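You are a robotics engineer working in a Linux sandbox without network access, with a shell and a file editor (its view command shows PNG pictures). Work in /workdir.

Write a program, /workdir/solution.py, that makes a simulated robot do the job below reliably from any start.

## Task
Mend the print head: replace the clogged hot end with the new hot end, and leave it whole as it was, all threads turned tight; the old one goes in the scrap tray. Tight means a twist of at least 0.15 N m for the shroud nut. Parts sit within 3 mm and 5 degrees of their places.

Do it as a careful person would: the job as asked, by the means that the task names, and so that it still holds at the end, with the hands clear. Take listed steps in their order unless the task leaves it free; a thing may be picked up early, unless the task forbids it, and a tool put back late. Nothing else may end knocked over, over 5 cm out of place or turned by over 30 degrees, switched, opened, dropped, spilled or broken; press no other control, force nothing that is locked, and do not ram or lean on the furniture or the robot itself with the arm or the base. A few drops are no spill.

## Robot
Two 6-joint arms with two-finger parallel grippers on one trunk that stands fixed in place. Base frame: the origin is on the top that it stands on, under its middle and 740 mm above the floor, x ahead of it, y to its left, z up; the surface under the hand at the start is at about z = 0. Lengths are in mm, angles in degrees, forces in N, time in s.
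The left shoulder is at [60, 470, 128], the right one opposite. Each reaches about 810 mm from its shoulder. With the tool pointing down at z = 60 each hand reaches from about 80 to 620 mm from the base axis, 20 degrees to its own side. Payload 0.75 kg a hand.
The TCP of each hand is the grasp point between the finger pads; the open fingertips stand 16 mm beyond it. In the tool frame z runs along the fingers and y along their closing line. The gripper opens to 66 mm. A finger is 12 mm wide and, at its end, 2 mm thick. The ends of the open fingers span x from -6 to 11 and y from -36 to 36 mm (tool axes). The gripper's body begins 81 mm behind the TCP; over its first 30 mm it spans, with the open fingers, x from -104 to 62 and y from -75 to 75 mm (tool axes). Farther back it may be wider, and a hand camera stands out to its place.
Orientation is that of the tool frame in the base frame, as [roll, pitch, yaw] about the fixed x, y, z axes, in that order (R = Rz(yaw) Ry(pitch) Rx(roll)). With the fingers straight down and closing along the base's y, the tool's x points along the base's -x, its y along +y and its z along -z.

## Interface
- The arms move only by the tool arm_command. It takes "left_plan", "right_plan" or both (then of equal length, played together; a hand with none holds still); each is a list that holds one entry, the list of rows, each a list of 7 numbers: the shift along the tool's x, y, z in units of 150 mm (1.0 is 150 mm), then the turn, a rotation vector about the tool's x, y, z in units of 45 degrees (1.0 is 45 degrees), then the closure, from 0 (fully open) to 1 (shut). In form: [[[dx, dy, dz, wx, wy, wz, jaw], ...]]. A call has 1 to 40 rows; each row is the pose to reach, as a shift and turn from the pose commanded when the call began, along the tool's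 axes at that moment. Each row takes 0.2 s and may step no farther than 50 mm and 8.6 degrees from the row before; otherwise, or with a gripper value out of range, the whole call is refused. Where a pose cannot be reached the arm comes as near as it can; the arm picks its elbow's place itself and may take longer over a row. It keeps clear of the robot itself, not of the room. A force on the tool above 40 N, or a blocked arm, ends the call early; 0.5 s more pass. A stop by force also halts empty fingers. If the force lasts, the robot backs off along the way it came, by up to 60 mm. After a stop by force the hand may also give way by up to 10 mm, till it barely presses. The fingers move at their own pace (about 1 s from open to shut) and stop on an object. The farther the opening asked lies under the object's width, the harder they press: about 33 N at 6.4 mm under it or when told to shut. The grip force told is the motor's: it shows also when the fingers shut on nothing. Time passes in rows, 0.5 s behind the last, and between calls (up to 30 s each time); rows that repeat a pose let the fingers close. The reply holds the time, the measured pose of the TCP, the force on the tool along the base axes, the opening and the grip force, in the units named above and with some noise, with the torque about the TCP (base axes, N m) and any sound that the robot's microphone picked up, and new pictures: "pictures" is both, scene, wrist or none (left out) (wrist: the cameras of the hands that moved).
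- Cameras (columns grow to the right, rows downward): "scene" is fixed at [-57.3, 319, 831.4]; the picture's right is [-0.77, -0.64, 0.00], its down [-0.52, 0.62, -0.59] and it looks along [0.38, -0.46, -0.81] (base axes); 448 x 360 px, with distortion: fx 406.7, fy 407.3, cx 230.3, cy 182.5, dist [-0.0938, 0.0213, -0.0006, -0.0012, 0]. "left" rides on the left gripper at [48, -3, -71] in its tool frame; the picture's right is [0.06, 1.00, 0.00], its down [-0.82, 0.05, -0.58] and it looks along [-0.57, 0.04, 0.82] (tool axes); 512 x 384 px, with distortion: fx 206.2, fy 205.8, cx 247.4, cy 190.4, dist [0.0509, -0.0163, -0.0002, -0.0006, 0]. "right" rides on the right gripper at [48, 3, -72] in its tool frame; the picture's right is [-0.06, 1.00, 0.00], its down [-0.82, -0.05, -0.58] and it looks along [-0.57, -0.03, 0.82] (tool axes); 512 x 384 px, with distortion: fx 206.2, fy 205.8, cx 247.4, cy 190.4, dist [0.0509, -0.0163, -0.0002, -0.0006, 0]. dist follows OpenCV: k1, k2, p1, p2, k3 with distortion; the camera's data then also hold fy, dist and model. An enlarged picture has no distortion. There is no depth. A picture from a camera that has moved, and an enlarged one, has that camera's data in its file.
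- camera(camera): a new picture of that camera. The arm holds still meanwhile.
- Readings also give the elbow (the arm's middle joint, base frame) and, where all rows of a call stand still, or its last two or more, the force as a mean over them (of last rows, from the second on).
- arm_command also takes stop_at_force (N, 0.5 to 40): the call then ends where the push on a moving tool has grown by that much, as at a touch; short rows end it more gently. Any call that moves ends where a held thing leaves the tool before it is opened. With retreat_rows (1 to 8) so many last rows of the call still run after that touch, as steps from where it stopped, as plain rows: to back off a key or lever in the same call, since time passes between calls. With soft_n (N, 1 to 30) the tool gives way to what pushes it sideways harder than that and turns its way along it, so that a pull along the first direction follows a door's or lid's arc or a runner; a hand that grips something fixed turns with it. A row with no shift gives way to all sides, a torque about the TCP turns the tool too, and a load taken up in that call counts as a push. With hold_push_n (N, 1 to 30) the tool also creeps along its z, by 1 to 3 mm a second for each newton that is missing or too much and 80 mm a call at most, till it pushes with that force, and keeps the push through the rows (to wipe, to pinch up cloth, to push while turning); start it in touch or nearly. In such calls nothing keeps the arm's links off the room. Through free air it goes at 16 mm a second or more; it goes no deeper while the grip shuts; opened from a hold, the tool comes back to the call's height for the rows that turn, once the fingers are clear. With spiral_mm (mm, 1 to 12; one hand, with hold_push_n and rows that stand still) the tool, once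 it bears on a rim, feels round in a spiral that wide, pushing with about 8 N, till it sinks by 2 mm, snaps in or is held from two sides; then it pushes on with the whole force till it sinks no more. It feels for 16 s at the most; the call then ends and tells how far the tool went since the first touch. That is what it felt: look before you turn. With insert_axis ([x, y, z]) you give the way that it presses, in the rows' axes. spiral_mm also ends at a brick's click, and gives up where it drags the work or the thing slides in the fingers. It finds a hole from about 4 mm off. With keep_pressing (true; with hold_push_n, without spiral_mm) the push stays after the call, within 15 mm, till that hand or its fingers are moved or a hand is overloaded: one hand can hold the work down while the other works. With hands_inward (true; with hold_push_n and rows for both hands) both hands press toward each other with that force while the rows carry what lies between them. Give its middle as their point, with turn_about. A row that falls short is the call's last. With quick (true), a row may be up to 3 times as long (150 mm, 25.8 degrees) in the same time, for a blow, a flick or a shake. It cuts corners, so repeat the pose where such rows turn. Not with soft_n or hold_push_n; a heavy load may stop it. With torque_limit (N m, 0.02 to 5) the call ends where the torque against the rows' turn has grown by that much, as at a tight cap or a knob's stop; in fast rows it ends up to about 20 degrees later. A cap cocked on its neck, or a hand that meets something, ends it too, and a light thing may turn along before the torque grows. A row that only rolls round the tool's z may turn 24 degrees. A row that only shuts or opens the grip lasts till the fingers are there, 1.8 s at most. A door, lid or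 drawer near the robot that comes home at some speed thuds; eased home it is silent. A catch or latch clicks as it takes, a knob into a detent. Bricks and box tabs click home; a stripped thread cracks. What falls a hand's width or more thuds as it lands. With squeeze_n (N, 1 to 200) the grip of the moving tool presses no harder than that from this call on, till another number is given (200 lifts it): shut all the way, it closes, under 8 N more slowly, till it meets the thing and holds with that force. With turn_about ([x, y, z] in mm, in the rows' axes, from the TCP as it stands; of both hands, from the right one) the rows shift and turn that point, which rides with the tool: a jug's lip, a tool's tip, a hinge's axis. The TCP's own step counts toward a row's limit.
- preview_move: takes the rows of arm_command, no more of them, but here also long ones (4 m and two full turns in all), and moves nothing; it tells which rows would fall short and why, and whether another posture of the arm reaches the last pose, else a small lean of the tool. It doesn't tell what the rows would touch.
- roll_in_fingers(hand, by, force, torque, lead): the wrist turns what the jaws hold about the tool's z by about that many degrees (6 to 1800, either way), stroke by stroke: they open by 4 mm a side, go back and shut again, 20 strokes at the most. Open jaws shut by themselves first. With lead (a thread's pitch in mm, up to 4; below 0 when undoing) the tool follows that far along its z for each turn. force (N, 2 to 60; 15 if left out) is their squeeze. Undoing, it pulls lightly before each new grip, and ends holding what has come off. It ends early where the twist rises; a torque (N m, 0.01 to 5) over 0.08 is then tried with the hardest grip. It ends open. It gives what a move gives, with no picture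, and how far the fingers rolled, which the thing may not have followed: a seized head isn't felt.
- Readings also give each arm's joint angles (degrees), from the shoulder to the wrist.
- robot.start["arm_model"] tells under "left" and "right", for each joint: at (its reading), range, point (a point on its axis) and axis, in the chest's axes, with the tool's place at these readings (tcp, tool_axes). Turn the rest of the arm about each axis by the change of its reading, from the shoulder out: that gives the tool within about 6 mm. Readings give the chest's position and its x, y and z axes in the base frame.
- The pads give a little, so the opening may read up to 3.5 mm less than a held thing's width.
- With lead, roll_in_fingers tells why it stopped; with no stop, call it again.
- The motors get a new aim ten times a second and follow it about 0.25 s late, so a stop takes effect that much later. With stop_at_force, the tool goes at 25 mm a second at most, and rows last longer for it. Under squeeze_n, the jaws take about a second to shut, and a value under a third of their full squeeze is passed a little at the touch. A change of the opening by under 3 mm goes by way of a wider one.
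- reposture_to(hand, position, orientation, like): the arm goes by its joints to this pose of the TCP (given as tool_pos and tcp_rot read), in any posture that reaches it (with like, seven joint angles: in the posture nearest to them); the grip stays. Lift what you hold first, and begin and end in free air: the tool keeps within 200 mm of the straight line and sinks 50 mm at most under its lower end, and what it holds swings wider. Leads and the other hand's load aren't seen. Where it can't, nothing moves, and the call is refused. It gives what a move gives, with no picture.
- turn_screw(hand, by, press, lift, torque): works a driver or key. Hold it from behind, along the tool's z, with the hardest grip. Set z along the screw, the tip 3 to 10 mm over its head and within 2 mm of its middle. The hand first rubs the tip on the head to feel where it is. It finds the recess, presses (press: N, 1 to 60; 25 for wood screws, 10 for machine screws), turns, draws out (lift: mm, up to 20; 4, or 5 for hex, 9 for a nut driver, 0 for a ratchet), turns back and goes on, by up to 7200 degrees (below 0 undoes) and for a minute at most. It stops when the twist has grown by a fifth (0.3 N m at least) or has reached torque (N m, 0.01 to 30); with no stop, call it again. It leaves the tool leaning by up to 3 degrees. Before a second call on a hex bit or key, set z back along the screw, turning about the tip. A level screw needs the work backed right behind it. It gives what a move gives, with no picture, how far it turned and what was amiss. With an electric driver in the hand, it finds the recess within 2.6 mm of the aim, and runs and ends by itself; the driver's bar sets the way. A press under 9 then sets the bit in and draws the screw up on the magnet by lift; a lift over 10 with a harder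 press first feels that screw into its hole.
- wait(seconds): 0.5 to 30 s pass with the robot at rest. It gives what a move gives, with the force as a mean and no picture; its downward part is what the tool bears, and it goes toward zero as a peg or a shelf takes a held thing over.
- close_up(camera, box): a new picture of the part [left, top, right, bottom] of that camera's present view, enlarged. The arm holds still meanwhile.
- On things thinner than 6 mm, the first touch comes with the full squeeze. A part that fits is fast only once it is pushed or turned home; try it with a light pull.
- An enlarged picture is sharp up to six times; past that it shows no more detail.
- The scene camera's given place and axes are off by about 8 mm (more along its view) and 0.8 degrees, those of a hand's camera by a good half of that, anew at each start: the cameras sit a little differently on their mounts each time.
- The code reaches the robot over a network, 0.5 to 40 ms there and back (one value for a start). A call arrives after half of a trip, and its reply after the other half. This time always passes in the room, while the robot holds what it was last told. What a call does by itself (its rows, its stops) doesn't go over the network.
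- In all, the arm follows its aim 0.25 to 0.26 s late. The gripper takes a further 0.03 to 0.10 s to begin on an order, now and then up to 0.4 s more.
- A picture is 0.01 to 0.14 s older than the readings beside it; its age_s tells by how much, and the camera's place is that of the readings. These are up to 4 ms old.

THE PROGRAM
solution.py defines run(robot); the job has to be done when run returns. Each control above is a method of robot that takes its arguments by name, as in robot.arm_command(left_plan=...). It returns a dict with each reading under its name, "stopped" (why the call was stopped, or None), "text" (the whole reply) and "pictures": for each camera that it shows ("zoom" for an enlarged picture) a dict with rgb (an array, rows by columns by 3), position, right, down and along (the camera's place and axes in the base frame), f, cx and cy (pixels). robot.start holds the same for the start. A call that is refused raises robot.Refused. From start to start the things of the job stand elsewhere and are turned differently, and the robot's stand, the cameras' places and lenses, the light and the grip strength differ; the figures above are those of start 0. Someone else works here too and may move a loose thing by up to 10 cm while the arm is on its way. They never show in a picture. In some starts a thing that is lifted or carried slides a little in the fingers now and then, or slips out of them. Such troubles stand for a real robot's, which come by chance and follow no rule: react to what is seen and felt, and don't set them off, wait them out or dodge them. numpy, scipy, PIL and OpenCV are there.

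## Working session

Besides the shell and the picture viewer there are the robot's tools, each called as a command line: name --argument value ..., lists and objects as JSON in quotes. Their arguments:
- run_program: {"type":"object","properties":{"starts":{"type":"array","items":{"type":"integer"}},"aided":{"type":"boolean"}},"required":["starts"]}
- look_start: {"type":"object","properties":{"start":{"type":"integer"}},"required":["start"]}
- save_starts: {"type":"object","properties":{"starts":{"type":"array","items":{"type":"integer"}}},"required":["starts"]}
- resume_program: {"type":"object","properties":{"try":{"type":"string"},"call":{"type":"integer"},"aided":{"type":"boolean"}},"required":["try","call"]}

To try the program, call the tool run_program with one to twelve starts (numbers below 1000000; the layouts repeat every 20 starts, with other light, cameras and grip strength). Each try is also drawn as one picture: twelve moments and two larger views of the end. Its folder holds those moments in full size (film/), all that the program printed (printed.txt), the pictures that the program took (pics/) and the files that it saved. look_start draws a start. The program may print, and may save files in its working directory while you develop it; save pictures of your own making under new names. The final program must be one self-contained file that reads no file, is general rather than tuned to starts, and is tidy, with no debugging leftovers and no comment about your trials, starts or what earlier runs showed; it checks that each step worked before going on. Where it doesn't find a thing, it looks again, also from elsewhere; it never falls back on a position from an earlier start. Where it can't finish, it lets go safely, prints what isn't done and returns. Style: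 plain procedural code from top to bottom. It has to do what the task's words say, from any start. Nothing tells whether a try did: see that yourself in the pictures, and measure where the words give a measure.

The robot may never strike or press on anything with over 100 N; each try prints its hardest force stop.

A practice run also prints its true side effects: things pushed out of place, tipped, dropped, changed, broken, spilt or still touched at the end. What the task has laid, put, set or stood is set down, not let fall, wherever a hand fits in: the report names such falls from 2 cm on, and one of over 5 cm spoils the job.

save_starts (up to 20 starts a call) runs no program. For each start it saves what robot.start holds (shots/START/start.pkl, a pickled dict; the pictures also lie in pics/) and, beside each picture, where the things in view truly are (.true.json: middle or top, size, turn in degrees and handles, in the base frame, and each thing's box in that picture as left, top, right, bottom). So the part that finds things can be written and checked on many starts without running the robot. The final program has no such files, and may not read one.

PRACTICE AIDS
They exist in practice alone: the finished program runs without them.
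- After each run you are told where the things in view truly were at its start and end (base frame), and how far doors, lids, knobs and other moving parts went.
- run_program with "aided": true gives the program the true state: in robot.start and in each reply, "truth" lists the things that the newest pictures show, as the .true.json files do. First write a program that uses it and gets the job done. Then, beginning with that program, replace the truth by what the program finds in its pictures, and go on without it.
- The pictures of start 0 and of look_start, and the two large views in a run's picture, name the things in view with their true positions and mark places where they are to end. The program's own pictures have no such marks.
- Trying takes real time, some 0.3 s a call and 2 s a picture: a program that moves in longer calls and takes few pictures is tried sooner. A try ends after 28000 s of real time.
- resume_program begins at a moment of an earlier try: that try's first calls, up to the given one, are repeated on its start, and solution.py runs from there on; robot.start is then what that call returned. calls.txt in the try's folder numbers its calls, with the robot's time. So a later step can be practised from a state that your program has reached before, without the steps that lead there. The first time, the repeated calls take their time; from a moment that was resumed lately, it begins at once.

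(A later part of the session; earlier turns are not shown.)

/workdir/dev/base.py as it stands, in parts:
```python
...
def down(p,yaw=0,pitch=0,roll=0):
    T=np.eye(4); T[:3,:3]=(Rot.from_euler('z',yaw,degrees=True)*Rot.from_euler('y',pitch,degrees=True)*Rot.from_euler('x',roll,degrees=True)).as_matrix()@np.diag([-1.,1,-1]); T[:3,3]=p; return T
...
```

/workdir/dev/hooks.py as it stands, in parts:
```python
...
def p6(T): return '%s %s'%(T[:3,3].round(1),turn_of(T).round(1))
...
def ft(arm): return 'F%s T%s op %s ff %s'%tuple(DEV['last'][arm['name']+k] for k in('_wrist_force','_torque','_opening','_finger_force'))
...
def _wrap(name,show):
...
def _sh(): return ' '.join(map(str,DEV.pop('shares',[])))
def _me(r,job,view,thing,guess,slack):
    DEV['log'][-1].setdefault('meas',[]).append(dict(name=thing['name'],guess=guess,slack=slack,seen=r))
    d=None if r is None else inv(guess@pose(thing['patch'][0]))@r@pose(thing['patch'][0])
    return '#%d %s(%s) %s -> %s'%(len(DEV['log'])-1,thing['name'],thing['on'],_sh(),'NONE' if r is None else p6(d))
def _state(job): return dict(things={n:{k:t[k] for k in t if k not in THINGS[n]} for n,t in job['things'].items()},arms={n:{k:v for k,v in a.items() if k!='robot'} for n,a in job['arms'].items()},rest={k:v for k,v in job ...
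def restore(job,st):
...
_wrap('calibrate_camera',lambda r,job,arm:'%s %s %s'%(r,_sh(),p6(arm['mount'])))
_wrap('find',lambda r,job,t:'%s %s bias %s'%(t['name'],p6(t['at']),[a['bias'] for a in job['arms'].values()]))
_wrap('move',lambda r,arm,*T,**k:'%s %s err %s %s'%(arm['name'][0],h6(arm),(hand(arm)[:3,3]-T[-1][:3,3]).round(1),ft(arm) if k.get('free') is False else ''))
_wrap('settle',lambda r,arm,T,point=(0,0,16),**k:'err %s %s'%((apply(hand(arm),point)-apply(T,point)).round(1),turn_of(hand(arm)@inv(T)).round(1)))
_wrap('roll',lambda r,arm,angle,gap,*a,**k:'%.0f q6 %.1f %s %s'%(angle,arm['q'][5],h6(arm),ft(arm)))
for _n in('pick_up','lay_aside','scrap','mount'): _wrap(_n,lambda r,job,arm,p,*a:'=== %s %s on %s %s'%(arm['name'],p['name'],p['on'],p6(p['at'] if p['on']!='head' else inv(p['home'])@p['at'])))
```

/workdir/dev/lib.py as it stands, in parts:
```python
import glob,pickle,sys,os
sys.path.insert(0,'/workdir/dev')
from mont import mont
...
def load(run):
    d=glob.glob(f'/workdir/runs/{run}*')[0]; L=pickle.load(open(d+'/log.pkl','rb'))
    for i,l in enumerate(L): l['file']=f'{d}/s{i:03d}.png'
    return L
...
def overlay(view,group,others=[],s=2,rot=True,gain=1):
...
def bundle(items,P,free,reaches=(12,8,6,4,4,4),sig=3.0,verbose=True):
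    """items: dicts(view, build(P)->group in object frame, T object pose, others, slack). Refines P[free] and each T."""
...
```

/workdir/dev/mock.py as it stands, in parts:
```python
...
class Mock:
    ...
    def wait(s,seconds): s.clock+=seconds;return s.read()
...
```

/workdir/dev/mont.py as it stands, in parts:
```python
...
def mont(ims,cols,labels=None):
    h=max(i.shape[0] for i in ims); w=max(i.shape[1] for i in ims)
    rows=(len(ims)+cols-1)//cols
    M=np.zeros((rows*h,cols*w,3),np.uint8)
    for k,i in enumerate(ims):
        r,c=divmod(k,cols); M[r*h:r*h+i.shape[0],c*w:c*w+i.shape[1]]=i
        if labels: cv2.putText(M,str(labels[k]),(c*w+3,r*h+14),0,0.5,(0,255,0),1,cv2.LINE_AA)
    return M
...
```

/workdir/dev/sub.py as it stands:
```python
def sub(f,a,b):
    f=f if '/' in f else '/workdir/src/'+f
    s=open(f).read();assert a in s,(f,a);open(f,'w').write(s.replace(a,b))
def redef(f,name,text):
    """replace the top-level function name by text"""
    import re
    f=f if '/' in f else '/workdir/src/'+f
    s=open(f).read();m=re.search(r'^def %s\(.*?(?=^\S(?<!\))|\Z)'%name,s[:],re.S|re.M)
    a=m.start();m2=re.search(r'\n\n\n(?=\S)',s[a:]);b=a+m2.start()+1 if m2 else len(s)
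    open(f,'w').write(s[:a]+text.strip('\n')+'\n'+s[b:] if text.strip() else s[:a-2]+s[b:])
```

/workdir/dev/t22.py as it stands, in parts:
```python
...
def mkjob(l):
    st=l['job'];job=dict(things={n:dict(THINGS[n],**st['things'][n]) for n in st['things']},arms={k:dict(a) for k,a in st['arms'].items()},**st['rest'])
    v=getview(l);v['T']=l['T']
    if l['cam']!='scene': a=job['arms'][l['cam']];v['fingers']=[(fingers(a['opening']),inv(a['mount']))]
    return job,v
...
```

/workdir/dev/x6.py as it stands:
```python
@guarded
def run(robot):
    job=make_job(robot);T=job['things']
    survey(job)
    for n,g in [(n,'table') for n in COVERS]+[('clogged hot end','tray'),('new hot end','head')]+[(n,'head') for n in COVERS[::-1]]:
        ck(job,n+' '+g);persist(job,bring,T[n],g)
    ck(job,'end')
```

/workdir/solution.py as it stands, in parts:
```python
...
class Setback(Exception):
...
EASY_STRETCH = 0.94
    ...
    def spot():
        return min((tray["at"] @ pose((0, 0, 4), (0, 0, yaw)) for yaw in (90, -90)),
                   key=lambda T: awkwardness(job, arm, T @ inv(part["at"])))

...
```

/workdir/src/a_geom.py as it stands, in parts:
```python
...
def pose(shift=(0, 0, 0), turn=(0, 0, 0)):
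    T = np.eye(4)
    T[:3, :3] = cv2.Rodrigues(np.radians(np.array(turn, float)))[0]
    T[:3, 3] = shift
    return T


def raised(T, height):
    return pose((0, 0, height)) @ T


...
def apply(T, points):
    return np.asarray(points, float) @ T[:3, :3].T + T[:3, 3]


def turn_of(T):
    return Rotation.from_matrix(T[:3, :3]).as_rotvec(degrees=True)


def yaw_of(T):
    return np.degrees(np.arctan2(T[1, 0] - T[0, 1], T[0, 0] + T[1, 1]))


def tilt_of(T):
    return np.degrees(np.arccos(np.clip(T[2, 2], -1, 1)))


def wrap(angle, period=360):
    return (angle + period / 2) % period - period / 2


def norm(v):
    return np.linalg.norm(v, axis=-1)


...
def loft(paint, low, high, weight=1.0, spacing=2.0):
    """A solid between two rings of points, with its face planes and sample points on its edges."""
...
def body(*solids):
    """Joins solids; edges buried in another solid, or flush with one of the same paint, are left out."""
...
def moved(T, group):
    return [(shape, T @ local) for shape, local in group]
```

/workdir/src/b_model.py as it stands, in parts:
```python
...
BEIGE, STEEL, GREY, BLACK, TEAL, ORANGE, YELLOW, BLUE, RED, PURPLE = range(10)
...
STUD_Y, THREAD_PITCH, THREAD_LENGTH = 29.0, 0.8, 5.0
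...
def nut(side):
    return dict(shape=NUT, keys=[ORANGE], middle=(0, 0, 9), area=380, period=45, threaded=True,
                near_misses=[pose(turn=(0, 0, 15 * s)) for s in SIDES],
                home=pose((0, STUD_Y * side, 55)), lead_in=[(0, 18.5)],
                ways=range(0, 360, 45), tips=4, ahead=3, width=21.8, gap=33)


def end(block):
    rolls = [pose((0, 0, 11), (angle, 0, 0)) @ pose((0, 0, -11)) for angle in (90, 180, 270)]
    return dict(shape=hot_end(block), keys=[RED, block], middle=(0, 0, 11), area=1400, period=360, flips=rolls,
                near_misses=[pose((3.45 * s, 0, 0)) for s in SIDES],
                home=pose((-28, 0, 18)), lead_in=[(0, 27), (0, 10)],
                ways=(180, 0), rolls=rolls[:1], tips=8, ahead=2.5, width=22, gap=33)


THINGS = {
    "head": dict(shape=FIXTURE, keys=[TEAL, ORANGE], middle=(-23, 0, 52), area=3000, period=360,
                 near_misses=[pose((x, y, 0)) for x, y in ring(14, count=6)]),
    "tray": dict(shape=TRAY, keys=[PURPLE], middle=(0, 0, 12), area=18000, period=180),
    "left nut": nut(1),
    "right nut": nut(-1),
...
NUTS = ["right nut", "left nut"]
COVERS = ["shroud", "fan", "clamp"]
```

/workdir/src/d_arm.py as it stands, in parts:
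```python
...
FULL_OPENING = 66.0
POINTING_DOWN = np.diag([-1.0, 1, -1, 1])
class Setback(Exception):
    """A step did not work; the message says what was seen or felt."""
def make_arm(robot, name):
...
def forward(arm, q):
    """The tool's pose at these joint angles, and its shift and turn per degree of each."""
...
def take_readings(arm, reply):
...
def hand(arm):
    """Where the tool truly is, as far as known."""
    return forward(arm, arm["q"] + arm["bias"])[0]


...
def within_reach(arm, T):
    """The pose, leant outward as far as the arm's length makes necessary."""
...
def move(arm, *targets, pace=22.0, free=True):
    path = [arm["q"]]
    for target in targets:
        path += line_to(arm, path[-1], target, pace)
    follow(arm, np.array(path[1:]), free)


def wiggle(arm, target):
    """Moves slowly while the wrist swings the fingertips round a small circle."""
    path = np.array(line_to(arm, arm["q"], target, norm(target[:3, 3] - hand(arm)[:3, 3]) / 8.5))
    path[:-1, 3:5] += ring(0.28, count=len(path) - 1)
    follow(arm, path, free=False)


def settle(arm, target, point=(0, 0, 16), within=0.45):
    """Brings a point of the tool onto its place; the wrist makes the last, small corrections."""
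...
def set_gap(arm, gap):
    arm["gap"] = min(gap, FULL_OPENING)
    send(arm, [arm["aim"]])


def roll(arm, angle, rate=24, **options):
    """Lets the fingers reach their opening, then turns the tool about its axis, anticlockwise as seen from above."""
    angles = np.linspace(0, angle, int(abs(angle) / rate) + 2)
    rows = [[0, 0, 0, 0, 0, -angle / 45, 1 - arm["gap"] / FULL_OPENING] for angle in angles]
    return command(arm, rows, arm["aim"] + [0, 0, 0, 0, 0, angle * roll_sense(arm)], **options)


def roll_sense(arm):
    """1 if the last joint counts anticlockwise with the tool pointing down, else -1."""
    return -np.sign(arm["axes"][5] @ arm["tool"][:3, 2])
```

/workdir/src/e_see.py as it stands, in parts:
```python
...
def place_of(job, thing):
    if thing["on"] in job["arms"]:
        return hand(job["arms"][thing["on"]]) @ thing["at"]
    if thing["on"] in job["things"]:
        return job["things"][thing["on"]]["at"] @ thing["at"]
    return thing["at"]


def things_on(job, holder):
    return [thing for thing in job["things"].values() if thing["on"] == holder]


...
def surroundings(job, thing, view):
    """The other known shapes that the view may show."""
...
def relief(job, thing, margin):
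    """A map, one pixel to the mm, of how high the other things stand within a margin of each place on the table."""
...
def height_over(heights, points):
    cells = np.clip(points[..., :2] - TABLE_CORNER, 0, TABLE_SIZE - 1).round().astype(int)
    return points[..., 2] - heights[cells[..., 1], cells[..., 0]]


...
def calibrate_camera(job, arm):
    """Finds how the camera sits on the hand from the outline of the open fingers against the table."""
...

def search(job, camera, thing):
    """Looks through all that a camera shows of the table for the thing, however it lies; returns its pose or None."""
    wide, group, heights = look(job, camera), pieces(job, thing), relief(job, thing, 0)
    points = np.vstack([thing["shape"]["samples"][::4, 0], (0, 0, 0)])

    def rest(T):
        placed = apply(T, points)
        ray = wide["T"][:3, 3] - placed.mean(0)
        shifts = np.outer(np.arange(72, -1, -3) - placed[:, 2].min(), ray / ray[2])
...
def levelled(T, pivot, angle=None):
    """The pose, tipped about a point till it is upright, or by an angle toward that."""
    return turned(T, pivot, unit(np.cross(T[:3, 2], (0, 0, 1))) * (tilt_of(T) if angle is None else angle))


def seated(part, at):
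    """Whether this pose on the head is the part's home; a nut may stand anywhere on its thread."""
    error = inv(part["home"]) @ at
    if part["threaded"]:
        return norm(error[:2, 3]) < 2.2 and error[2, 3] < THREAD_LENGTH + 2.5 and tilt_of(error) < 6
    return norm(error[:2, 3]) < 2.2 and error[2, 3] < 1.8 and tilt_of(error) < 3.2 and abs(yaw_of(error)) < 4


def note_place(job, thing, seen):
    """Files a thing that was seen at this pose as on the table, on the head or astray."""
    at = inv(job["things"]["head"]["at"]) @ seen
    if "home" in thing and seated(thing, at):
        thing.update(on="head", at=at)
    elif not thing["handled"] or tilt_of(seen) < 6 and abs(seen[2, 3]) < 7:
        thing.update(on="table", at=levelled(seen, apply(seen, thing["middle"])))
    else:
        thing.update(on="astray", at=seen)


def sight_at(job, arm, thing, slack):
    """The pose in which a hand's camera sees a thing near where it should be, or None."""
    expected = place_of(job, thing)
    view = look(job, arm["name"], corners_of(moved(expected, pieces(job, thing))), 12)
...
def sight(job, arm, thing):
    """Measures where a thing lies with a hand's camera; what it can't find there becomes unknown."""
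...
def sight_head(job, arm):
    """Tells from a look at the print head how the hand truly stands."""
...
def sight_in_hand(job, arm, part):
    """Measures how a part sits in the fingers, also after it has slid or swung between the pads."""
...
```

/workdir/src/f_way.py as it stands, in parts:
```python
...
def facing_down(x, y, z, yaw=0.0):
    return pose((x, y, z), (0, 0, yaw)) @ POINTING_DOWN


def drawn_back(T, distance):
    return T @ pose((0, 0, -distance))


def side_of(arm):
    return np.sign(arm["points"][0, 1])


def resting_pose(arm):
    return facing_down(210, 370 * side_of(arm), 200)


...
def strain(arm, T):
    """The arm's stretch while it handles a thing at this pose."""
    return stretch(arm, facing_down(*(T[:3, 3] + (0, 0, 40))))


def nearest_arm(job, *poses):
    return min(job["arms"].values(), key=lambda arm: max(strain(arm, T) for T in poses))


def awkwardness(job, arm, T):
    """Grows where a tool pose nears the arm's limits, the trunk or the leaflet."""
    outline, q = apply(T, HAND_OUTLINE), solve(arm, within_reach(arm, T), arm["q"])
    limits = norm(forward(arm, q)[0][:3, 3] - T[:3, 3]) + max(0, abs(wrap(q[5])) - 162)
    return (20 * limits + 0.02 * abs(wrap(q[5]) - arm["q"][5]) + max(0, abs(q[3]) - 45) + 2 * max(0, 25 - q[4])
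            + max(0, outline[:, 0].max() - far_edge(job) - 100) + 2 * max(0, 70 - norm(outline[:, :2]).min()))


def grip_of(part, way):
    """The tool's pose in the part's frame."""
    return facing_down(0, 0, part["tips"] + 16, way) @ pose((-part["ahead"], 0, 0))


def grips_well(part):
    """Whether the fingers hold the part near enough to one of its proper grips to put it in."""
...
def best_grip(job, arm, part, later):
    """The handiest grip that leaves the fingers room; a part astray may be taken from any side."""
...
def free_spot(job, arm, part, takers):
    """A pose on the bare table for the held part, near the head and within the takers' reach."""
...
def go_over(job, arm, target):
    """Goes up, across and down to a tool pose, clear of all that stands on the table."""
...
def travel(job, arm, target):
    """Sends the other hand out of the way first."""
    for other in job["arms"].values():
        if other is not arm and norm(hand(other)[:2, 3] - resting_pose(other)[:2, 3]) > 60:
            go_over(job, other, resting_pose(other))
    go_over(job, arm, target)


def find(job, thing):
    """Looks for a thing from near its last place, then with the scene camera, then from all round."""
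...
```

```bash
cd /workdir && cat > src/g_job.py <<'EOF'


# ---------------------------------------------------------------- handling the parts

STROKE = 315


def holds(arm, part):
    return part["width"] - 4.5 < arm["opening"] < part["width"] + 3


def reach_for(job, arm, part, later=()):
    """Sets the open fingers round a part, looking again on the way down."""
    grip, first = best_grip(job, arm, part, later), place_of(job, part)
    hover = 26 - apply(inv(grip), part["shape"]["corners"])[:, 2].min()
    arm["gap"] = FULL_OPENING
    travel(job, arm, drawn_back(first @ grip, hover + 28))
    for step in range(5):
        before = place_of(job, part)
        if part["on"] == "head":
            sight_head(job, arm)
        if not sight(job, arm, part):
            raise Setback("the %s isn't where it was" % part["name"])
        change = inv(before) @ place_of(job, part)
        if norm(change[:3, 3]) > 15 or norm(turn_of(change)) > 25:
            raise Setback("the %s has been moved" % part["name"])
        if step and norm(change[:3, 3]) < 2.5:
            break
        arm["gap"] = part["gap"]
        move(arm, drawn_back(place_of(job, part) @ grip, hover), pace=10)
    target = within_reach(arm, place_of(job, part) @ grip)
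    move(arm, drawn_back(target, hover - 4), target, pace=6)
    settle(arm, target, within=0.8)


def turn_nut(arm, way, gap, **options):
    """Rolls the wrist to the end of its stroke, anticlockwise for way 1. Returns the angle and why it stopped."""
    before, arm["gap"] = arm["q"][5], gap
    stopped = roll(arm, way * STROKE / 2 - arm["aim"][5] * roll_sense(arm), **options)
    return (arm["q"][5] - before) * roll_sense(arm), stopped


def wind(part, angle):
    """Keeps count of how far up its thread a nut is."""
    part["height"] = min(part["height"], THREAD_LENGTH) + THREAD_PITCH * angle / 360
    height = np.clip(part["height"], 0, THREAD_LENGTH)
    part["at"] = raised(part["home"], height) @ pose(turn=(0, 0, yaw_of(part["at"]) + angle))


def centre_on_nut(job, arm, part):
    place = place_of(job, part)
    settle(arm, place @ grip_of(part, yaw_of(inv(place) @ hand(arm) @ POINTING_DOWN)), within=0.9)


def unscrew(job, arm, part):
    """Turns the nut till a light pull lifts it."""
    for _ in range(14):
        angle, stopped = turn_nut(arm, 1, 0)
        wind(part, angle)
        if stopped or not holds(arm, part):
            raise Setback("the fingers came off the %s" % part["name"])
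        if part["height"] > THREAD_LENGTH:
            before = hand(arm)
            move(arm, raised(before, 6.5), pace=3, free=False)
            if hand(arm)[2, 3] - before[2, 3] > 3.5:
                part["at"] = raised(part["at"], hand(arm)[2, 3] - before[2, 3])
                return
        turn_nut(arm, -1, part["gap"])
        centre_on_nut(job, arm, part)
    raise Setback("the %s doesn't come off" % part["name"])


def lift_clear(job, arm, part):
    points = apply(place_of(job, part), part["shape"]["samples"][:, 0])
    target = raised(hand(arm), max(12, 9 - height_over(relief(job, part, 8), points).min()))
    move(arm, target, pace=5, free=False)
    if not holds(arm, part) or hand(arm)[2, 3] < target[2, 3] - 9:
        raise Setback("the %s didn't come along" % part["name"])


def pick_up(job, arm, part, later):
    reach_for(job, arm, part, later)
    part.update(handled=True, tries=0)
    if part["threaded"] and part["on"] == "head":
        unscrew(job, arm, part)
    else:
        set_gap(arm, 0)
    if not holds(arm, part):
        raise Setback("the fingers missed the %s" % part["name"])
    part.update(at=inv(hand(arm)) @ place_of(job, part), on=arm["name"])
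    lift_clear(job, arm, part)


def let_go(job, arm, part):
    note_place(job, part, place_of(job, part))
    set_gap(arm, part["gap"])
    move(arm, drawn_back(hand(arm), 34), pace=8)


def set_down(job, arm, part, spot):
    planned = part["at"]
    travel(job, arm, raised(spot, 30) @ inv(planned))
    sight_in_hand(job, arm, part)
    if not holds(arm, part) or norm(turn_of(inv(planned) @ part["at"])) > 12:
        raise Setback("the %s has slipped" % part["name"])
    for height in (13, -4):
        move(arm, raised(spot, height) @ inv(part["at"]), pace=4, free=False)
        if place_of(job, part)[2, 3] - spot[2, 3] > max(height, 2) + 5:
            job["felt"].append(apply(place_of(job, part), part["shape"]["corners"]))
            raise Setback("something lies under the %s" % part["name"])
    let_go(job, arm, part)


def lay_aside(job, arm, part, takers):
    set_down(job, arm, part, free_spot(job, arm, part, takers))
    sight(job, arm, part)


def scrap(job, arm, part):
    """Looks at the tray from over one of its ends, then lays the held part in its middle."""
    tray = job["things"]["tray"]
    turn = min((pose((0, 0, 4), (0, 0, yaw)) for yaw in (90, -90)),
               key=lambda T: awkwardness(job, arm, tray["at"] @ T @ inv(part["at"])))
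    before = tray["at"]
    travel(job, arm, raised(before @ turn, 50) @ inv(part["at"]) @ pose((55, 0, 0)))
    if not sight(job, arm, tray) or norm(tray["at"][:3, 3] - before[:3, 3]) > 15:
        tray["on"] = None
        raise Setback("the tray isn't where it was")
    set_down(job, arm, part, tray["at"] @ turn)
    sight(job, arm, part)


def lower(job, arm, part, seat):
    """Feels the held part down onto its seat in short steps. Returns how far above it the part stays."""
    first = height = place_of(job, part)[2, 3] - seat[2, 3]
    stalls = 0
    while stalls < 3:
        step = 12 if 16 < height < first - 8 and not stalls else 5 + stalls
        wiggle(arm, raised(seat, height - step) @ inv(part["at"]))
        sunk, height = height - place_of(job, part)[2, 3] + seat[2, 3], place_of(job, part)[2, 3] - seat[2, 3]
        stalls += sunk < 1.2
        if height < 1.2 and sunk < step - 2 or height < -4:
            break
    return height


def mount(job, arm, part):
    """Lines the held part up over its home, lowers it there and lets go; a nut is left on its thread's start."""
    home, rest = job["things"]["head"]["at"] @ part["home"], 0
    if part["threaded"]:
        yaw, rest = yaw_of(inv(home) @ place_of(job, part)), THREAD_LENGTH
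        home = min((home @ pose(turn=(0, 0, yaw + turn)) for turn in (0, 60, -60)),
                   key=lambda T: awkwardness(job, arm, T @ inv(part["at"])))
    x, z = part["lead_in"][0]
    part["tries"] += 1
    travel(job, arm, home @ pose((x, 0, z + 14)) @ inv(part["at"]))
    for x, z in [(x, z + 3)] + part["lead_in"]:
        if not (holds(arm, part) and sight_in_hand(job, arm, part) and grips_well(part)):
            raise Setback("the %s has slipped" % part["name"])
        sight_head(job, arm)
        move(arm, home @ pose((x, 0, z)) @ inv(part["at"]), pace=6)
        if (x, z) in part["lead_in"]:
            settle(arm, home @ pose((x, 0, z)) @ inv(part["at"]), part["at"][:3, 3])
    if abs(lower(job, arm, part, raised(home, rest))) > 2.2:
        raise Setback("the %s doesn't go in" % part["name"])
    part["height"] = rest
    let_go(job, arm, part)
    sight_head(job, arm)
    sight(job, arm, part)


def bring(job, part, goal):
    """Takes a part to the table, the tray or the head, by way of the table where one grip can't do it all."""
    tray = job["things"]["tray"]
    for _ in range(10):
        for thing in [tray] * (goal == "tray") + [part]:
            if not thing["on"]:
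                find(job, thing)
        if part["on"] == goal:
            return
        here = place_of(job, part)
        there = tray["at"] if goal == "tray" else job["things"]["head"]["at"] @ part["home"]
        arm, taker = nearest_arm(job, here, there), nearest_arm(job, there)
        if part["on"] in job["arms"]:
            arm = job["arms"][part["on"]]
        else:
            arm = arm if strain(arm, here) < EASY_STRETCH else nearest_arm(job, here)
            pick_up(job, arm, part, [there] if goal == "head" and not part["threaded"] else [])
        too_far = arm is not taker and strain(arm, there) > EASY_STRETCH
        if goal == "table" or too_far or part["tries"] > 1 or not grips_well(part):
            lay_aside(job, arm, part, [arm, taker])
        elif goal == "tray":
            scrap(job, arm, part)
        else:
            mount(job, arm, part)
    raise Setback("the %s won't stay where it is put" % part["name"])


def back_off(job):
    """After a setback: notes what has left the fingers, frees an empty hand and lifts both clear."""
    for arm in job["arms"].values():
        if things_on(job, arm["name"]):
            take_readings(arm, job["robot"].wait(seconds=0.5))
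        for part in things_on(job, arm["name"]):
            if not holds(arm, part):
                part.update(at=place_of(job, part), on=None)
        if arm["gap"] == 0 and not things_on(job, arm["name"]):
            set_gap(arm, arm["opening"] + 12)
        if hand(arm)[2, 3] < 110:
            move(arm, raised(hand(arm), 115 - hand(arm)[2, 3]), pace=8, free=False)


def persist(job, step, *arguments):
    for attempts_left in range(7, -1, -1):
        try:
            if attempts_left < 7:
                back_off(job)
            return step(job, *arguments)
        except Setback as setback:
            if not attempts_left:
                raise
            print("Trying again: %s." % setback)
EOF
cat > src/h_run.py <<'EOF'


# ---------------------------------------------------------------- the job

def make_job(robot):
    plain = dict(on=None, at=np.eye(4), handled=False, threaded=False, height=0.0, near_misses=[], flips=[], rolls=[])
    return {"robot": robot, "scene shift": np.eye(4), "felt": [],
            "things": {name: {**plain, **thing, "name": name} for name, thing in THINGS.items()},
            "arms": {name: make_arm(robot, name) for name in ("left", "right")}}


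def calibrate_arms(job):
    """Fits the print head's place and the joints' zero errors to two views from each hand."""
    head, arms, views = job["things"]["head"], list(job["arms"].values()), []
    for arm in sorted(arms, key=lambda arm: strain(arm, head["at"])):
        for x, y, z, yaw in ((-70, 10, 150, 0), (-50, 150, 170, -50)):
            place = apply(head["at"], (x, 0, z)) + (0, y * side_of(arm), 0)
            travel(job, arm, facing_down(*place, yaw * side_of(arm)))
            seen = search(job, arm["name"], head)
            if seen is not None:
                views.append((arm, arm["q"], inv(hand(arm)) @ seen))
    if len({arm["name"] for arm, _, _ in views}) < 2:
        raise Setback("a hand's camera can't make out the print head")

    def misses(values):
        head["at"] = pose((*values[:2], 0), (0, 0, values[2]))
        arms[0]["bias"], arms[1]["bias"] = values[3:].reshape(2, 6).copy()
        errors = [inv(head["at"]) @ forward(arm, q + arm["bias"])[0] @ seen for arm, q, seen in views]
        return np.concatenate([np.r_[T[:3, 3] / 0.5, turn_of(T) / 0.3] for T in errors]
                              + [arm["bias"] / (1.5, 0.4, 0.8, 2, 2, 2) for arm in arms])

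    misses(least_squares(misses, np.r_[head["at"][:2, 3], yaw_of(head["at"]), np.zeros(12)]).x)


def survey(job):
    """Calibrates the hand cameras and the arms, and finds the print head, the tray and the new hot end."""
    things, head = job["things"], job["things"]["head"]
    for arm in job["arms"].values():
        arm["gap"] = FULL_OPENING
        for yaw in (0, 40, -40):
            go_over(job, arm, resting_pose(arm) @ pose(turn=(0, 0, yaw)))
            if calibrate_camera(job, arm):
                break
    for name in NUTS + COVERS + ["clogged hot end"]:
        things[name].update(on="head", at=things[name]["home"])
    find(job, head)
    calibrate_arms(job)
    if "from afar" in head:
        job["scene shift"] = head["at"] @ inv(levelled(head["from afar"], head.pop("from afar")[:3, 3]))
    find(job, things["tray"])
    find(job, things["new hot end"])
EOF
python - <<'EOF'
import sys;sys.path.insert(0,'/workdir/dev')
from sub import *
sub('e_see.py','def search(job','''def alike(thing, first, second):
    changes = [inv(first) @ second @ flip for flip in [np.eye(4)] + thing["flips"]]
    return any(tilt_of(T) < 15 and abs(wrap(yaw_of(T), thing["period"])) < 23 for T in changes)


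def search(job''')
redef('e_see.py','note_place','''
def note_place(job, thing, seen):
    """Files a thing that lies at this pose as on the head, in the tray, on the table or astray."""
    head, tray = job["things"]["head"], job["things"]["tray"]
    in_tray = (np.abs(apply(inv(tray["at"]) @ seen, thing["shape"]["corners"])) < (56, 76, 34)).all()
    if thing["handled"] and in_tray:
        thing.update(on="tray", at=inv(tray["at"]) @ seen)
    elif "home" in thing and seated(thing, inv(head["at"]) @ seen):
        thing.update(on="head", at=inv(head["at"]) @ seen)
    elif not thing["handled"] or tilt_of(seen) < 6 and abs(seen[2, 3]) < 7:
        thing.update(on="table", at=levelled(seen, apply(seen, thing["middle"])))
    else:
        thing.update(on="astray", at=seen)
''')
sub('b_model.py','tips=4, ahead=3, width=21.8','tips=4, ahead=0.8, width=21.8')
H='/workdir/dev/hooks.py'
sub(H,"def _me(r,job,view,thing,guess,slack):\n","def _me(r,job,view,thing,guess,slack):\n    r=r[0]\n")
sub(H,"thing['patch'][0]","thing['middle']")
sub(H,"{k:t[k] for k in t if k not in THINGS[n]}","{k:t[k] for k in t if k not in THINGS[n]}")
sub(H,"lambda r,arm,angle,gap,*a,**k","lambda r,arm,angle,*a,**k")
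sub(H,"_wrap('find',lambda r,job,t:'%s %s bias %s'%(t['name'],p6(t['at']),[a['bias'] for a in job['arms'].values()]))","""_wrap('find',lambda r,job,t:'%s %s %s'%(t['name'],t['on'],p6(t['at'])))
_wrap('calibrate_arms',lambda r,job:'%s bias %s %s'%(p6(job['things']['head']['at']),*[a['bias'] for a in job['arms'].values()]))
_wrap('wiggle',lambda r,arm,T:'z %.1f err %s %s'%(hand(arm)[2,3],(hand(arm)[:3,3]-T[:3,3]).round(1),ft(arm)))
_wrap('lower',lambda r,job,arm,p,seat:'%s %.1f'%(p['name'],r))""")
EOF
cd dev; cat > t25.py <<'EOF'
from t22 import *
P=dict(x=55,y=75,c=5,w=3,h=24,t=0.,f=4)
def tray(p):
    def o(d,z): 
        x,y,c=p['x']-d,p['y']-d,p['c']-d*.58
        return [(a,b,z) for a,b in [(x,c-y),(x,y-c),(x-c,y),(c-x,y),(-x,y-c),(-x,c-y),(c-x,-y),(x-c,-y)]]
    A,B,C,D=o(p['t'],0),o(p['t']+p['w'],0),o(0,p['h']),o(p['w'],p['h'])
    return [(body(loft(PURPLE,o(p['t']+1,0.1),o(p['t']+1,4),weight=0),*[loft(PURPLE,[A[k-1],A[k],B[k],B[k-1]],[C[k-1],C[k],D[k],D[k-1]],spacing=5) for k in range(8)]),np.eye(4))]
items=[]
for n in (0,5,12,18):
    for i,l in enumerate(load(f'014_start{n}')):
        if 'meas' not in l or l['cam']=='scene' or (n==5 and i>50): continue
        m=l['meas'][-1]
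        if m['seen'] is None or m['name']!='tray': continue
        job,v=mkjob(l);items.append(dict(view=v,build=tray,T=m['seen'],slack=[5,5,1,1,1,5],others=surroundings(job,job['things']['tray'],v)))
P2=bundle(items,P,['y','c','w','h','t'],reaches=(12,8,6,4,4,3),sig=3.0)
cv2.imwrite('m1.png',cv2.resize(mont([overlay(it['view'],moved(it['T'],tray(P2)),it['others'],gain=1.5) for it in items[:2]],2,[0,1]),None,fx=.7,fy=.7,interpolation=cv2.INTER_AREA))
EOF
python t25.py
```

```text
y=75.12, c=5.05, w=2.32, h=23.93, t=1.93
sd [0.15 0.22 0.07 0.46 0.37]
share [0.94 0.99 0.93 1.   1.   0.94]
rms [0.38 0.22 0.4  0.22 0.19 0.32]
```

View /workdir/dev/m1.png

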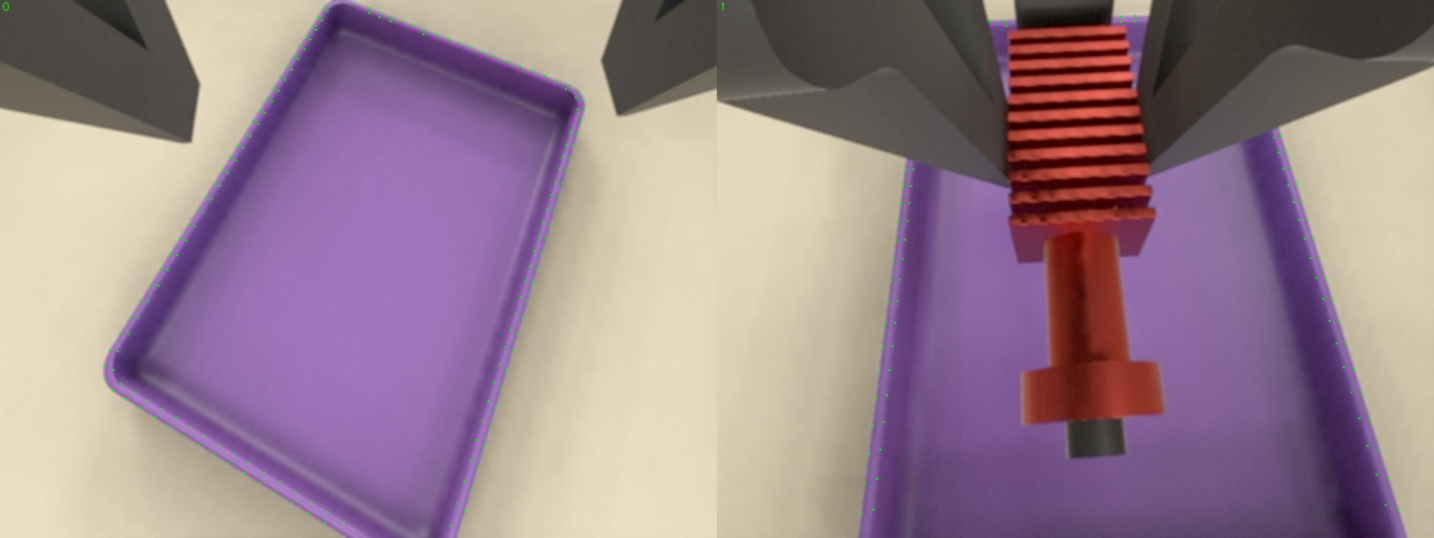

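```bash
cd /workdir; ls; wc -l src/*.py dev/hooks.py dev/x6.py dev/mock.py; cat build.sh; cat src/a_geom.py src/b_model.py
```

```text
build.sh
dev
old
pics
runs
shots
solution.py
src
start0
  132 src/a_geom.py
  112 src/b_model.py
  197 src/c_fit.py
  188 src/d_arm.py
  215 src/e_see.py
  178 src/f_way.py
  222 src/g_job.py
   51 src/h_run.py
   81 dev/hooks.py
    7 dev/x6.py
   88 dev/mock.py
 1471 total
#!/bin/bash
cd /workdir; cat src/[a-y]_*.py dev/hooks.py dev/$1.py > solution.py; python -c "import ast;ast.parse(open('solution.py').read());exec(open('solution.py').read())"
import cv2
import numpy as np
from numpy.linalg import inv
from scipy.ndimage import gaussian_filter1d
from scipy.optimize import least_squares
from scipy.spatial.transform import Rotation


# ---------------------------------------------------------------- poses (4 x 4, mm and degrees)

def pose(shift=(0, 0, 0), turn=(0, 0, 0)):
    T = np.eye(4)
    T[:3, :3] = cv2.Rodrigues(np.radians(np.array(turn, float)))[0]
    T[:3, 3] = shift
    return T


def raised(T, height):
    return pose((0, 0, height)) @ T


def turned(T, pivot, turn):
    return pose(pivot, turn) @ pose(np.negative(pivot)) @ T


def apply(T, points):
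    return np.asarray(points, float) @ T[:3, :3].T + T[:3, 3]


def turn_of(T):
    return Rotation.from_matrix(T[:3, :3]).as_rotvec(degrees=True)


def yaw_of(T):
    return np.degrees(np.arctan2(T[1, 0] - T[0, 1], T[0, 0] + T[1, 1]))


def tilt_of(T):
    return np.degrees(np.arccos(np.clip(T[2, 2], -1, 1)))


def wrap(angle, period=360):
    return (angle + period / 2) % period - period / 2


def norm(v):
    return np.linalg.norm(v, axis=-1)


def unit(v):
    return v / np.maximum(norm(v), 1e-9)[..., None]


# ---------------------------------------------------------------- solids

def loft(paint, low, high, weight=1.0, spacing=2.0):
    """A solid between two rings of points, with its face planes and sample points on its edges."""
    low, high = np.array(low, float), np.array(high, float)
    up = unit(np.cross(low - low.mean(0), np.roll(low, -1, 0) - low.mean(0)).sum(0))
    if up @ (high - low).mean(0) < 0:
        low, high, up = low[::-1], high[::-1], -up
    low_next, high_next = np.roll(low, -1, 0), np.roll(high, -1, 0)
    sides = unit(np.cross(high_next - low, high - low_next))
    edges = []
    for i, side in enumerate(sides):
        edges += [(low[i], low_next[i], -up, side), (high[i], high_next[i], up, side),
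                  (low[i], high[i], sides[i - 1], side)]
    samples = []
    for a, b, first, second in edges:
        count = int(norm(b - a) / spacing + 0.87)
        samples += [(a + (b - a) * (k + 0.5) / count, unit(b - a), first, second) for k in range(count)]
    normals = np.vstack([sides, up, -up])
    offsets = (normals * np.vstack([low, high[0], low[0]])).sum(1)
    return dict(paint=paint, normals=normals, offsets=offsets, samples=np.array(samples).reshape(-1, 4, 3),
                corners=np.vstack([low, high]), weight=weight)


def prism(paint, outline, z0, z1, **options):
    return loft(paint, [(x, y, z0) for x, y in outline], [(x, y, z1) for x, y in outline], **options)


def box(paint, x0, x1, y0, y1, z0, z1, **options):
    return prism(paint, [(x0, y0), (x1, y0), (x1, y1), (x0, y1)], z0, z1, **options)


def ring(radius, x=0.0, y=0.0, count=20):
    angles = np.arange(count) * 2 * np.pi / count
    return np.c_[x + radius * np.cos(angles), y + radius * np.sin(angles)]


def rod(paint, x0, x1, radius, height, **options):
    """A cylinder along x."""
    return loft(paint, *[[(x, y, z) for y, z in ring(radius, 0, height)] for x in (x0, x1)], **options)


def body(*solids):
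    """Joins solids; edges buried in another solid, or flush with one of the same paint, are left out."""
    samples, paints, weights = [], [], []
    for solid in solids:
        keep = np.full(len(solid["samples"]), solid["weight"] > 0)
        for other in solids:
            if other is not solid:
                outside = (solid["samples"][:, 0] @ other["normals"].T - other["offsets"]).max(1)
                keep &= outside > (0.05 if other["paint"] == solid["paint"] else -0.05)
        samples.append(solid["samples"][keep])
        paints.append(np.full(keep.sum(), solid["paint"]))
        weights.append(np.full(keep.sum(), solid["weight"]))
    return dict(solids=solids, samples=np.vstack(samples), paints=np.concatenate(paints),
                weights=np.concatenate(weights), corners=np.vstack([s["corners"] for s in solids]))


def cast(origin, rays, scene, shrink=0.0):
    """Distance (in ray lengths) and paint of the first solid that each ray meets."""
    nearest = np.full(len(rays), np.inf)
    paints = np.full(len(rays), BEIGE)
    for shape, T in scene:
        start, local = apply(inv(T), origin), rays @ T[:3, :3]
        for solid in shape["solids"]:
            slope = local @ solid["normals"].T + 1e-12
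            reach = (solid["offsets"] - shrink - solid["normals"] @ start) / slope
            enter = np.where(slope < 0, reach, 0).max(1)
            hit = (enter < np.where(slope > 0, reach, np.inf).min(1)) & (enter < nearest)
            nearest[hit], paints[hit] = enter[hit], solid["paint"]
    return nearest, paints


def corners_of(group):
    return np.vstack([apply(T, shape["corners"]) for shape, T in group])


def moved(T, group):
    return [(shape, T @ local) for shape, local in group]


# ---------------------------------------------------------------- the things of the job

# Paints, as log(red / green), log(blue / green) and log brightness. The table is beige.
BEIGE, STEEL, GREY, BLACK, TEAL, ORANGE, YELLOW, BLUE, RED, PURPLE = range(10)
PAINTS = np.array([(0.14, -0.24, 5.1), (0.09, -0.07, 5.1), (0.08, -0.06, 4.9), (0.10, -0.13, 3.8), (-0.65, -0.10, 4.6),
                   (0.60, -0.60, 4.8), (0.23, -0.88, 4.7), (-0.40, 0.45, 4.5), (1.15, -0.22, 3.9), (0.48, 0.58, 4.6)])
COLOUR_SPREAD = np.array([0.04, 0.04, 0.25])

# The head's frame lies on the table midway between the two studs, x from the nozzle to the neck.
# A part's frame has the same axes and lies in its underside, below where it is gripped.
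SIDES = (1, -1)
STUD_Y, THREAD_PITCH, THREAD_LENGTH = 29.0, 0.8, 5.0

FIXTURE = body(
    box(STEEL, -103.5, 33.6, -61.5, 61.5, 9.05, 9.15, spacing=3),
    box(GREY, -90.5, 22.2, -42.2, 42.2, 15.9, 16, spacing=3),
    *[prism(BLACK, ring(1.75, x, 53.1 * s, 12), 13.04, 13.06, spacing=1) for x in (-93.25, 23.1) for s in SIDES],
    *[box(GREY, -6.9, 6.9, 22.2 * s, 35.8 * s, 18, 34.9, weight=0.4, spacing=3) for s in SIDES],
    *[box(GREY, x - 4.1, x + 4.1, 11.6 * s, 19.9 * s, 18, 40.5, weight=0.4, spacing=3)
      for x in (-44.1, -12.1) for s in SIDES],
    *[prism(GREY, ring(2.55, 0, STUD_Y * s, 12), 35, 68.5, weight=0.3, spacing=3) for s in SIDES])

NUT = body(
    prism(ORANGE, ring(10.49 + 0.47 * np.cos(np.arange(48) * np.pi / 3), count=48), 4.2, 13.67),
    prism(ORANGE, ring(8.4), 0, 4.3),
    prism(YELLOW, ring(4.42), 14, 14.02))

SHROUD = body(
    box(TEAL, -35.15, -23, -26, 26, 14, 17.15),
    box(TEAL, -34.6, -32.4, -23, 23, 4, 16),
    box(TEAL, 15, 32, -37, 37, 13.1, 16.8),
    *[box(TEAL, -34.6, 12.7, 26 * s, 23.6 * s, 0, 16) for s in SIDES],
    *[box(TEAL, -35.15, 15.5, 26 * s, 17 * s, 14, 17.15) for s in SIDES],
    *[box(TEAL, -19 + 6.85 * k, -16 + 6.85 * k, -18, 18, 14, 17.15, spacing=4) for k in range(5)])

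FAN = body(box(BLACK, -20, 20, -20, 20, 0, 10), prism(STEEL, ring(7.75), 10, 10.02))

CLAMP = body(
    box(YELLOW, -7, 7, -37, 37, 0, 15.9),
    *[prism(YELLOW, ring(3.2, 0, STUD_Y * s, 12), z, z + 0.02) for z in (-0.08, 15.96) for s in SIDES])

TRAY = body(
    prism(PURPLE, [(55, -70), (55, 70), (50, 75), (-50, 75), (-55, 70), (-55, -70), (-50, -75), (50, -75)], 0, 4,
          spacing=5),
    *[box(PURPLE, 52 * s, 55 * s, -71, 71, 0, 24, spacing=5) for s in SIDES],
    *[box(PURPLE, -52, 52, 72 * s, 75 * s, 0, 24, spacing=5) for s in SIDES])


def hot_end(block):
    return body(
        *[box(RED, -18.05 + 3.45 * k, -16.5 + 3.45 * k, -11, 11, 0.1, 21.9, weight=0.3 if k % 10 else 1, spacing=4)
          for k in range(11)],
        rod(RED, -17.8, 36.1, 5.75, 11), rod(RED, 36.1, 42.1, 9.8, 11), rod(BLACK, 42.1, 46.1, 3.8, 11),
        box(block, -45.55, -24.5, -9.55, 9.55, 0.5, 21.5), rod(YELLOW, -54, -45.55, 2, 11, weight=0))


def fingers(opening):
    """Both fingers in the tool's frame."""
    def section(side, z, x0, x1, inner, outer):
        return [(x, side * (opening / 2 + y), z) for x, y in ((x0, inner), (x1, inner), (x1, outer), (x0, outer))]

    solids = []
    for side in SIDES:
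        tip, middle = section(side, 16, -1.46, 8.61, -0.08, 1.5), section(side, -14, -11.97, 14.29, 2.9, 15.7)
        solids += [loft(BLACK, tip, middle, spacing=0.7),
                   loft(BLACK, middle, section(side, -50, -25, 23, 6, 36), weight=0, spacing=50)]
    return body(*solids)


# keys: the paints that give a thing away; middle, area: of the patch that the first one shows.
# period: the turn after which it looks the same; flips: the turns about a level axis after which it does.
# near_misses: poses that its edges fit almost as well.
# home: its place in the head; lead_in: where (x, z) it is lined up on the way there.
# ways: the hand's turns that grip it; rolls: turns that show it other sides of about the same width.
# tips, ahead: where the fingertips and the TCP then are; width, gap: the opening on it and round it.
def nut(side):
    return dict(shape=NUT, keys=[ORANGE], middle=(0, 0, 9), area=380, period=45, threaded=True,
                near_misses=[pose(turn=(0, 0, 15 * s)) for s in SIDES],
                home=pose((0, STUD_Y * side, 55)), lead_in=[(0, 18.5)],
                ways=range(0, 360, 45), tips=4, ahead=0.8, width=21.8, gap=33)


def end(block):
    rolls = [pose((0, 0, 11), (angle, 0, 0)) @ pose((0, 0, -11)) for angle in (90, 180, 270)]
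    return dict(shape=hot_end(block), keys=[RED, block], middle=(0, 0, 11), area=1400, period=360, flips=rolls,
                near_misses=[pose((3.45 * s, 0, 0)) for s in SIDES],
                home=pose((-28, 0, 18)), lead_in=[(0, 27), (0, 10)],
                ways=(180, 0), rolls=rolls[:1], tips=8, ahead=2.5, width=22, gap=33)


THINGS = {
    "head": dict(shape=FIXTURE, keys=[TEAL, ORANGE], middle=(-23, 0, 52), area=3000, period=360,
                 near_misses=[pose((x, y, 0)) for x, y in ring(14, count=6)]),
    "tray": dict(shape=TRAY, keys=[PURPLE], middle=(0, 0, 12), area=18000, period=180),
    "left nut": nut(1),
    "right nut": nut(-1),
    "shroud": dict(shape=SHROUD, keys=[TEAL], middle=(0, 0, 9), area=3200, period=360,
                   near_misses=[pose((3 * s, 0, 0)) for s in SIDES],
                   home=pose((-23, 0, 38)), lead_in=[(0, 22.5)], ways=(180, 0), tips=4, ahead=3.5, width=52, gap=66),
    "fan": dict(shape=FAN, keys=[BLACK], middle=(0, 0, 5), area=1600, period=90,
                home=pose((-28.1, 0, 40.9)), lead_in=[(-2.5, 14), (-0.4, 7)],
                ways=(180, 0), tips=3, ahead=3.5, width=40, gap=54),
    "clamp": dict(shape=CLAMP, keys=[YELLOW], middle=(0, 0, 8), area=1300, period=180,
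                  flips=[pose((0, 0, 15.9), (0, 180, 0))], home=pose((0, 0, 35.2)), lead_in=[(0, 38.5)],
                  ways=(-90, 90), rolls=[pose((-8, 0, 8), (0, 90, 0))], tips=7.5, ahead=3.5, width=14, gap=26),
    "clogged hot end": end(BLACK),
    "new hot end": end(BLUE),
}
NUTS = ["right nut", "left nut"]
COVERS = ["shroud", "fan", "clamp"]
```

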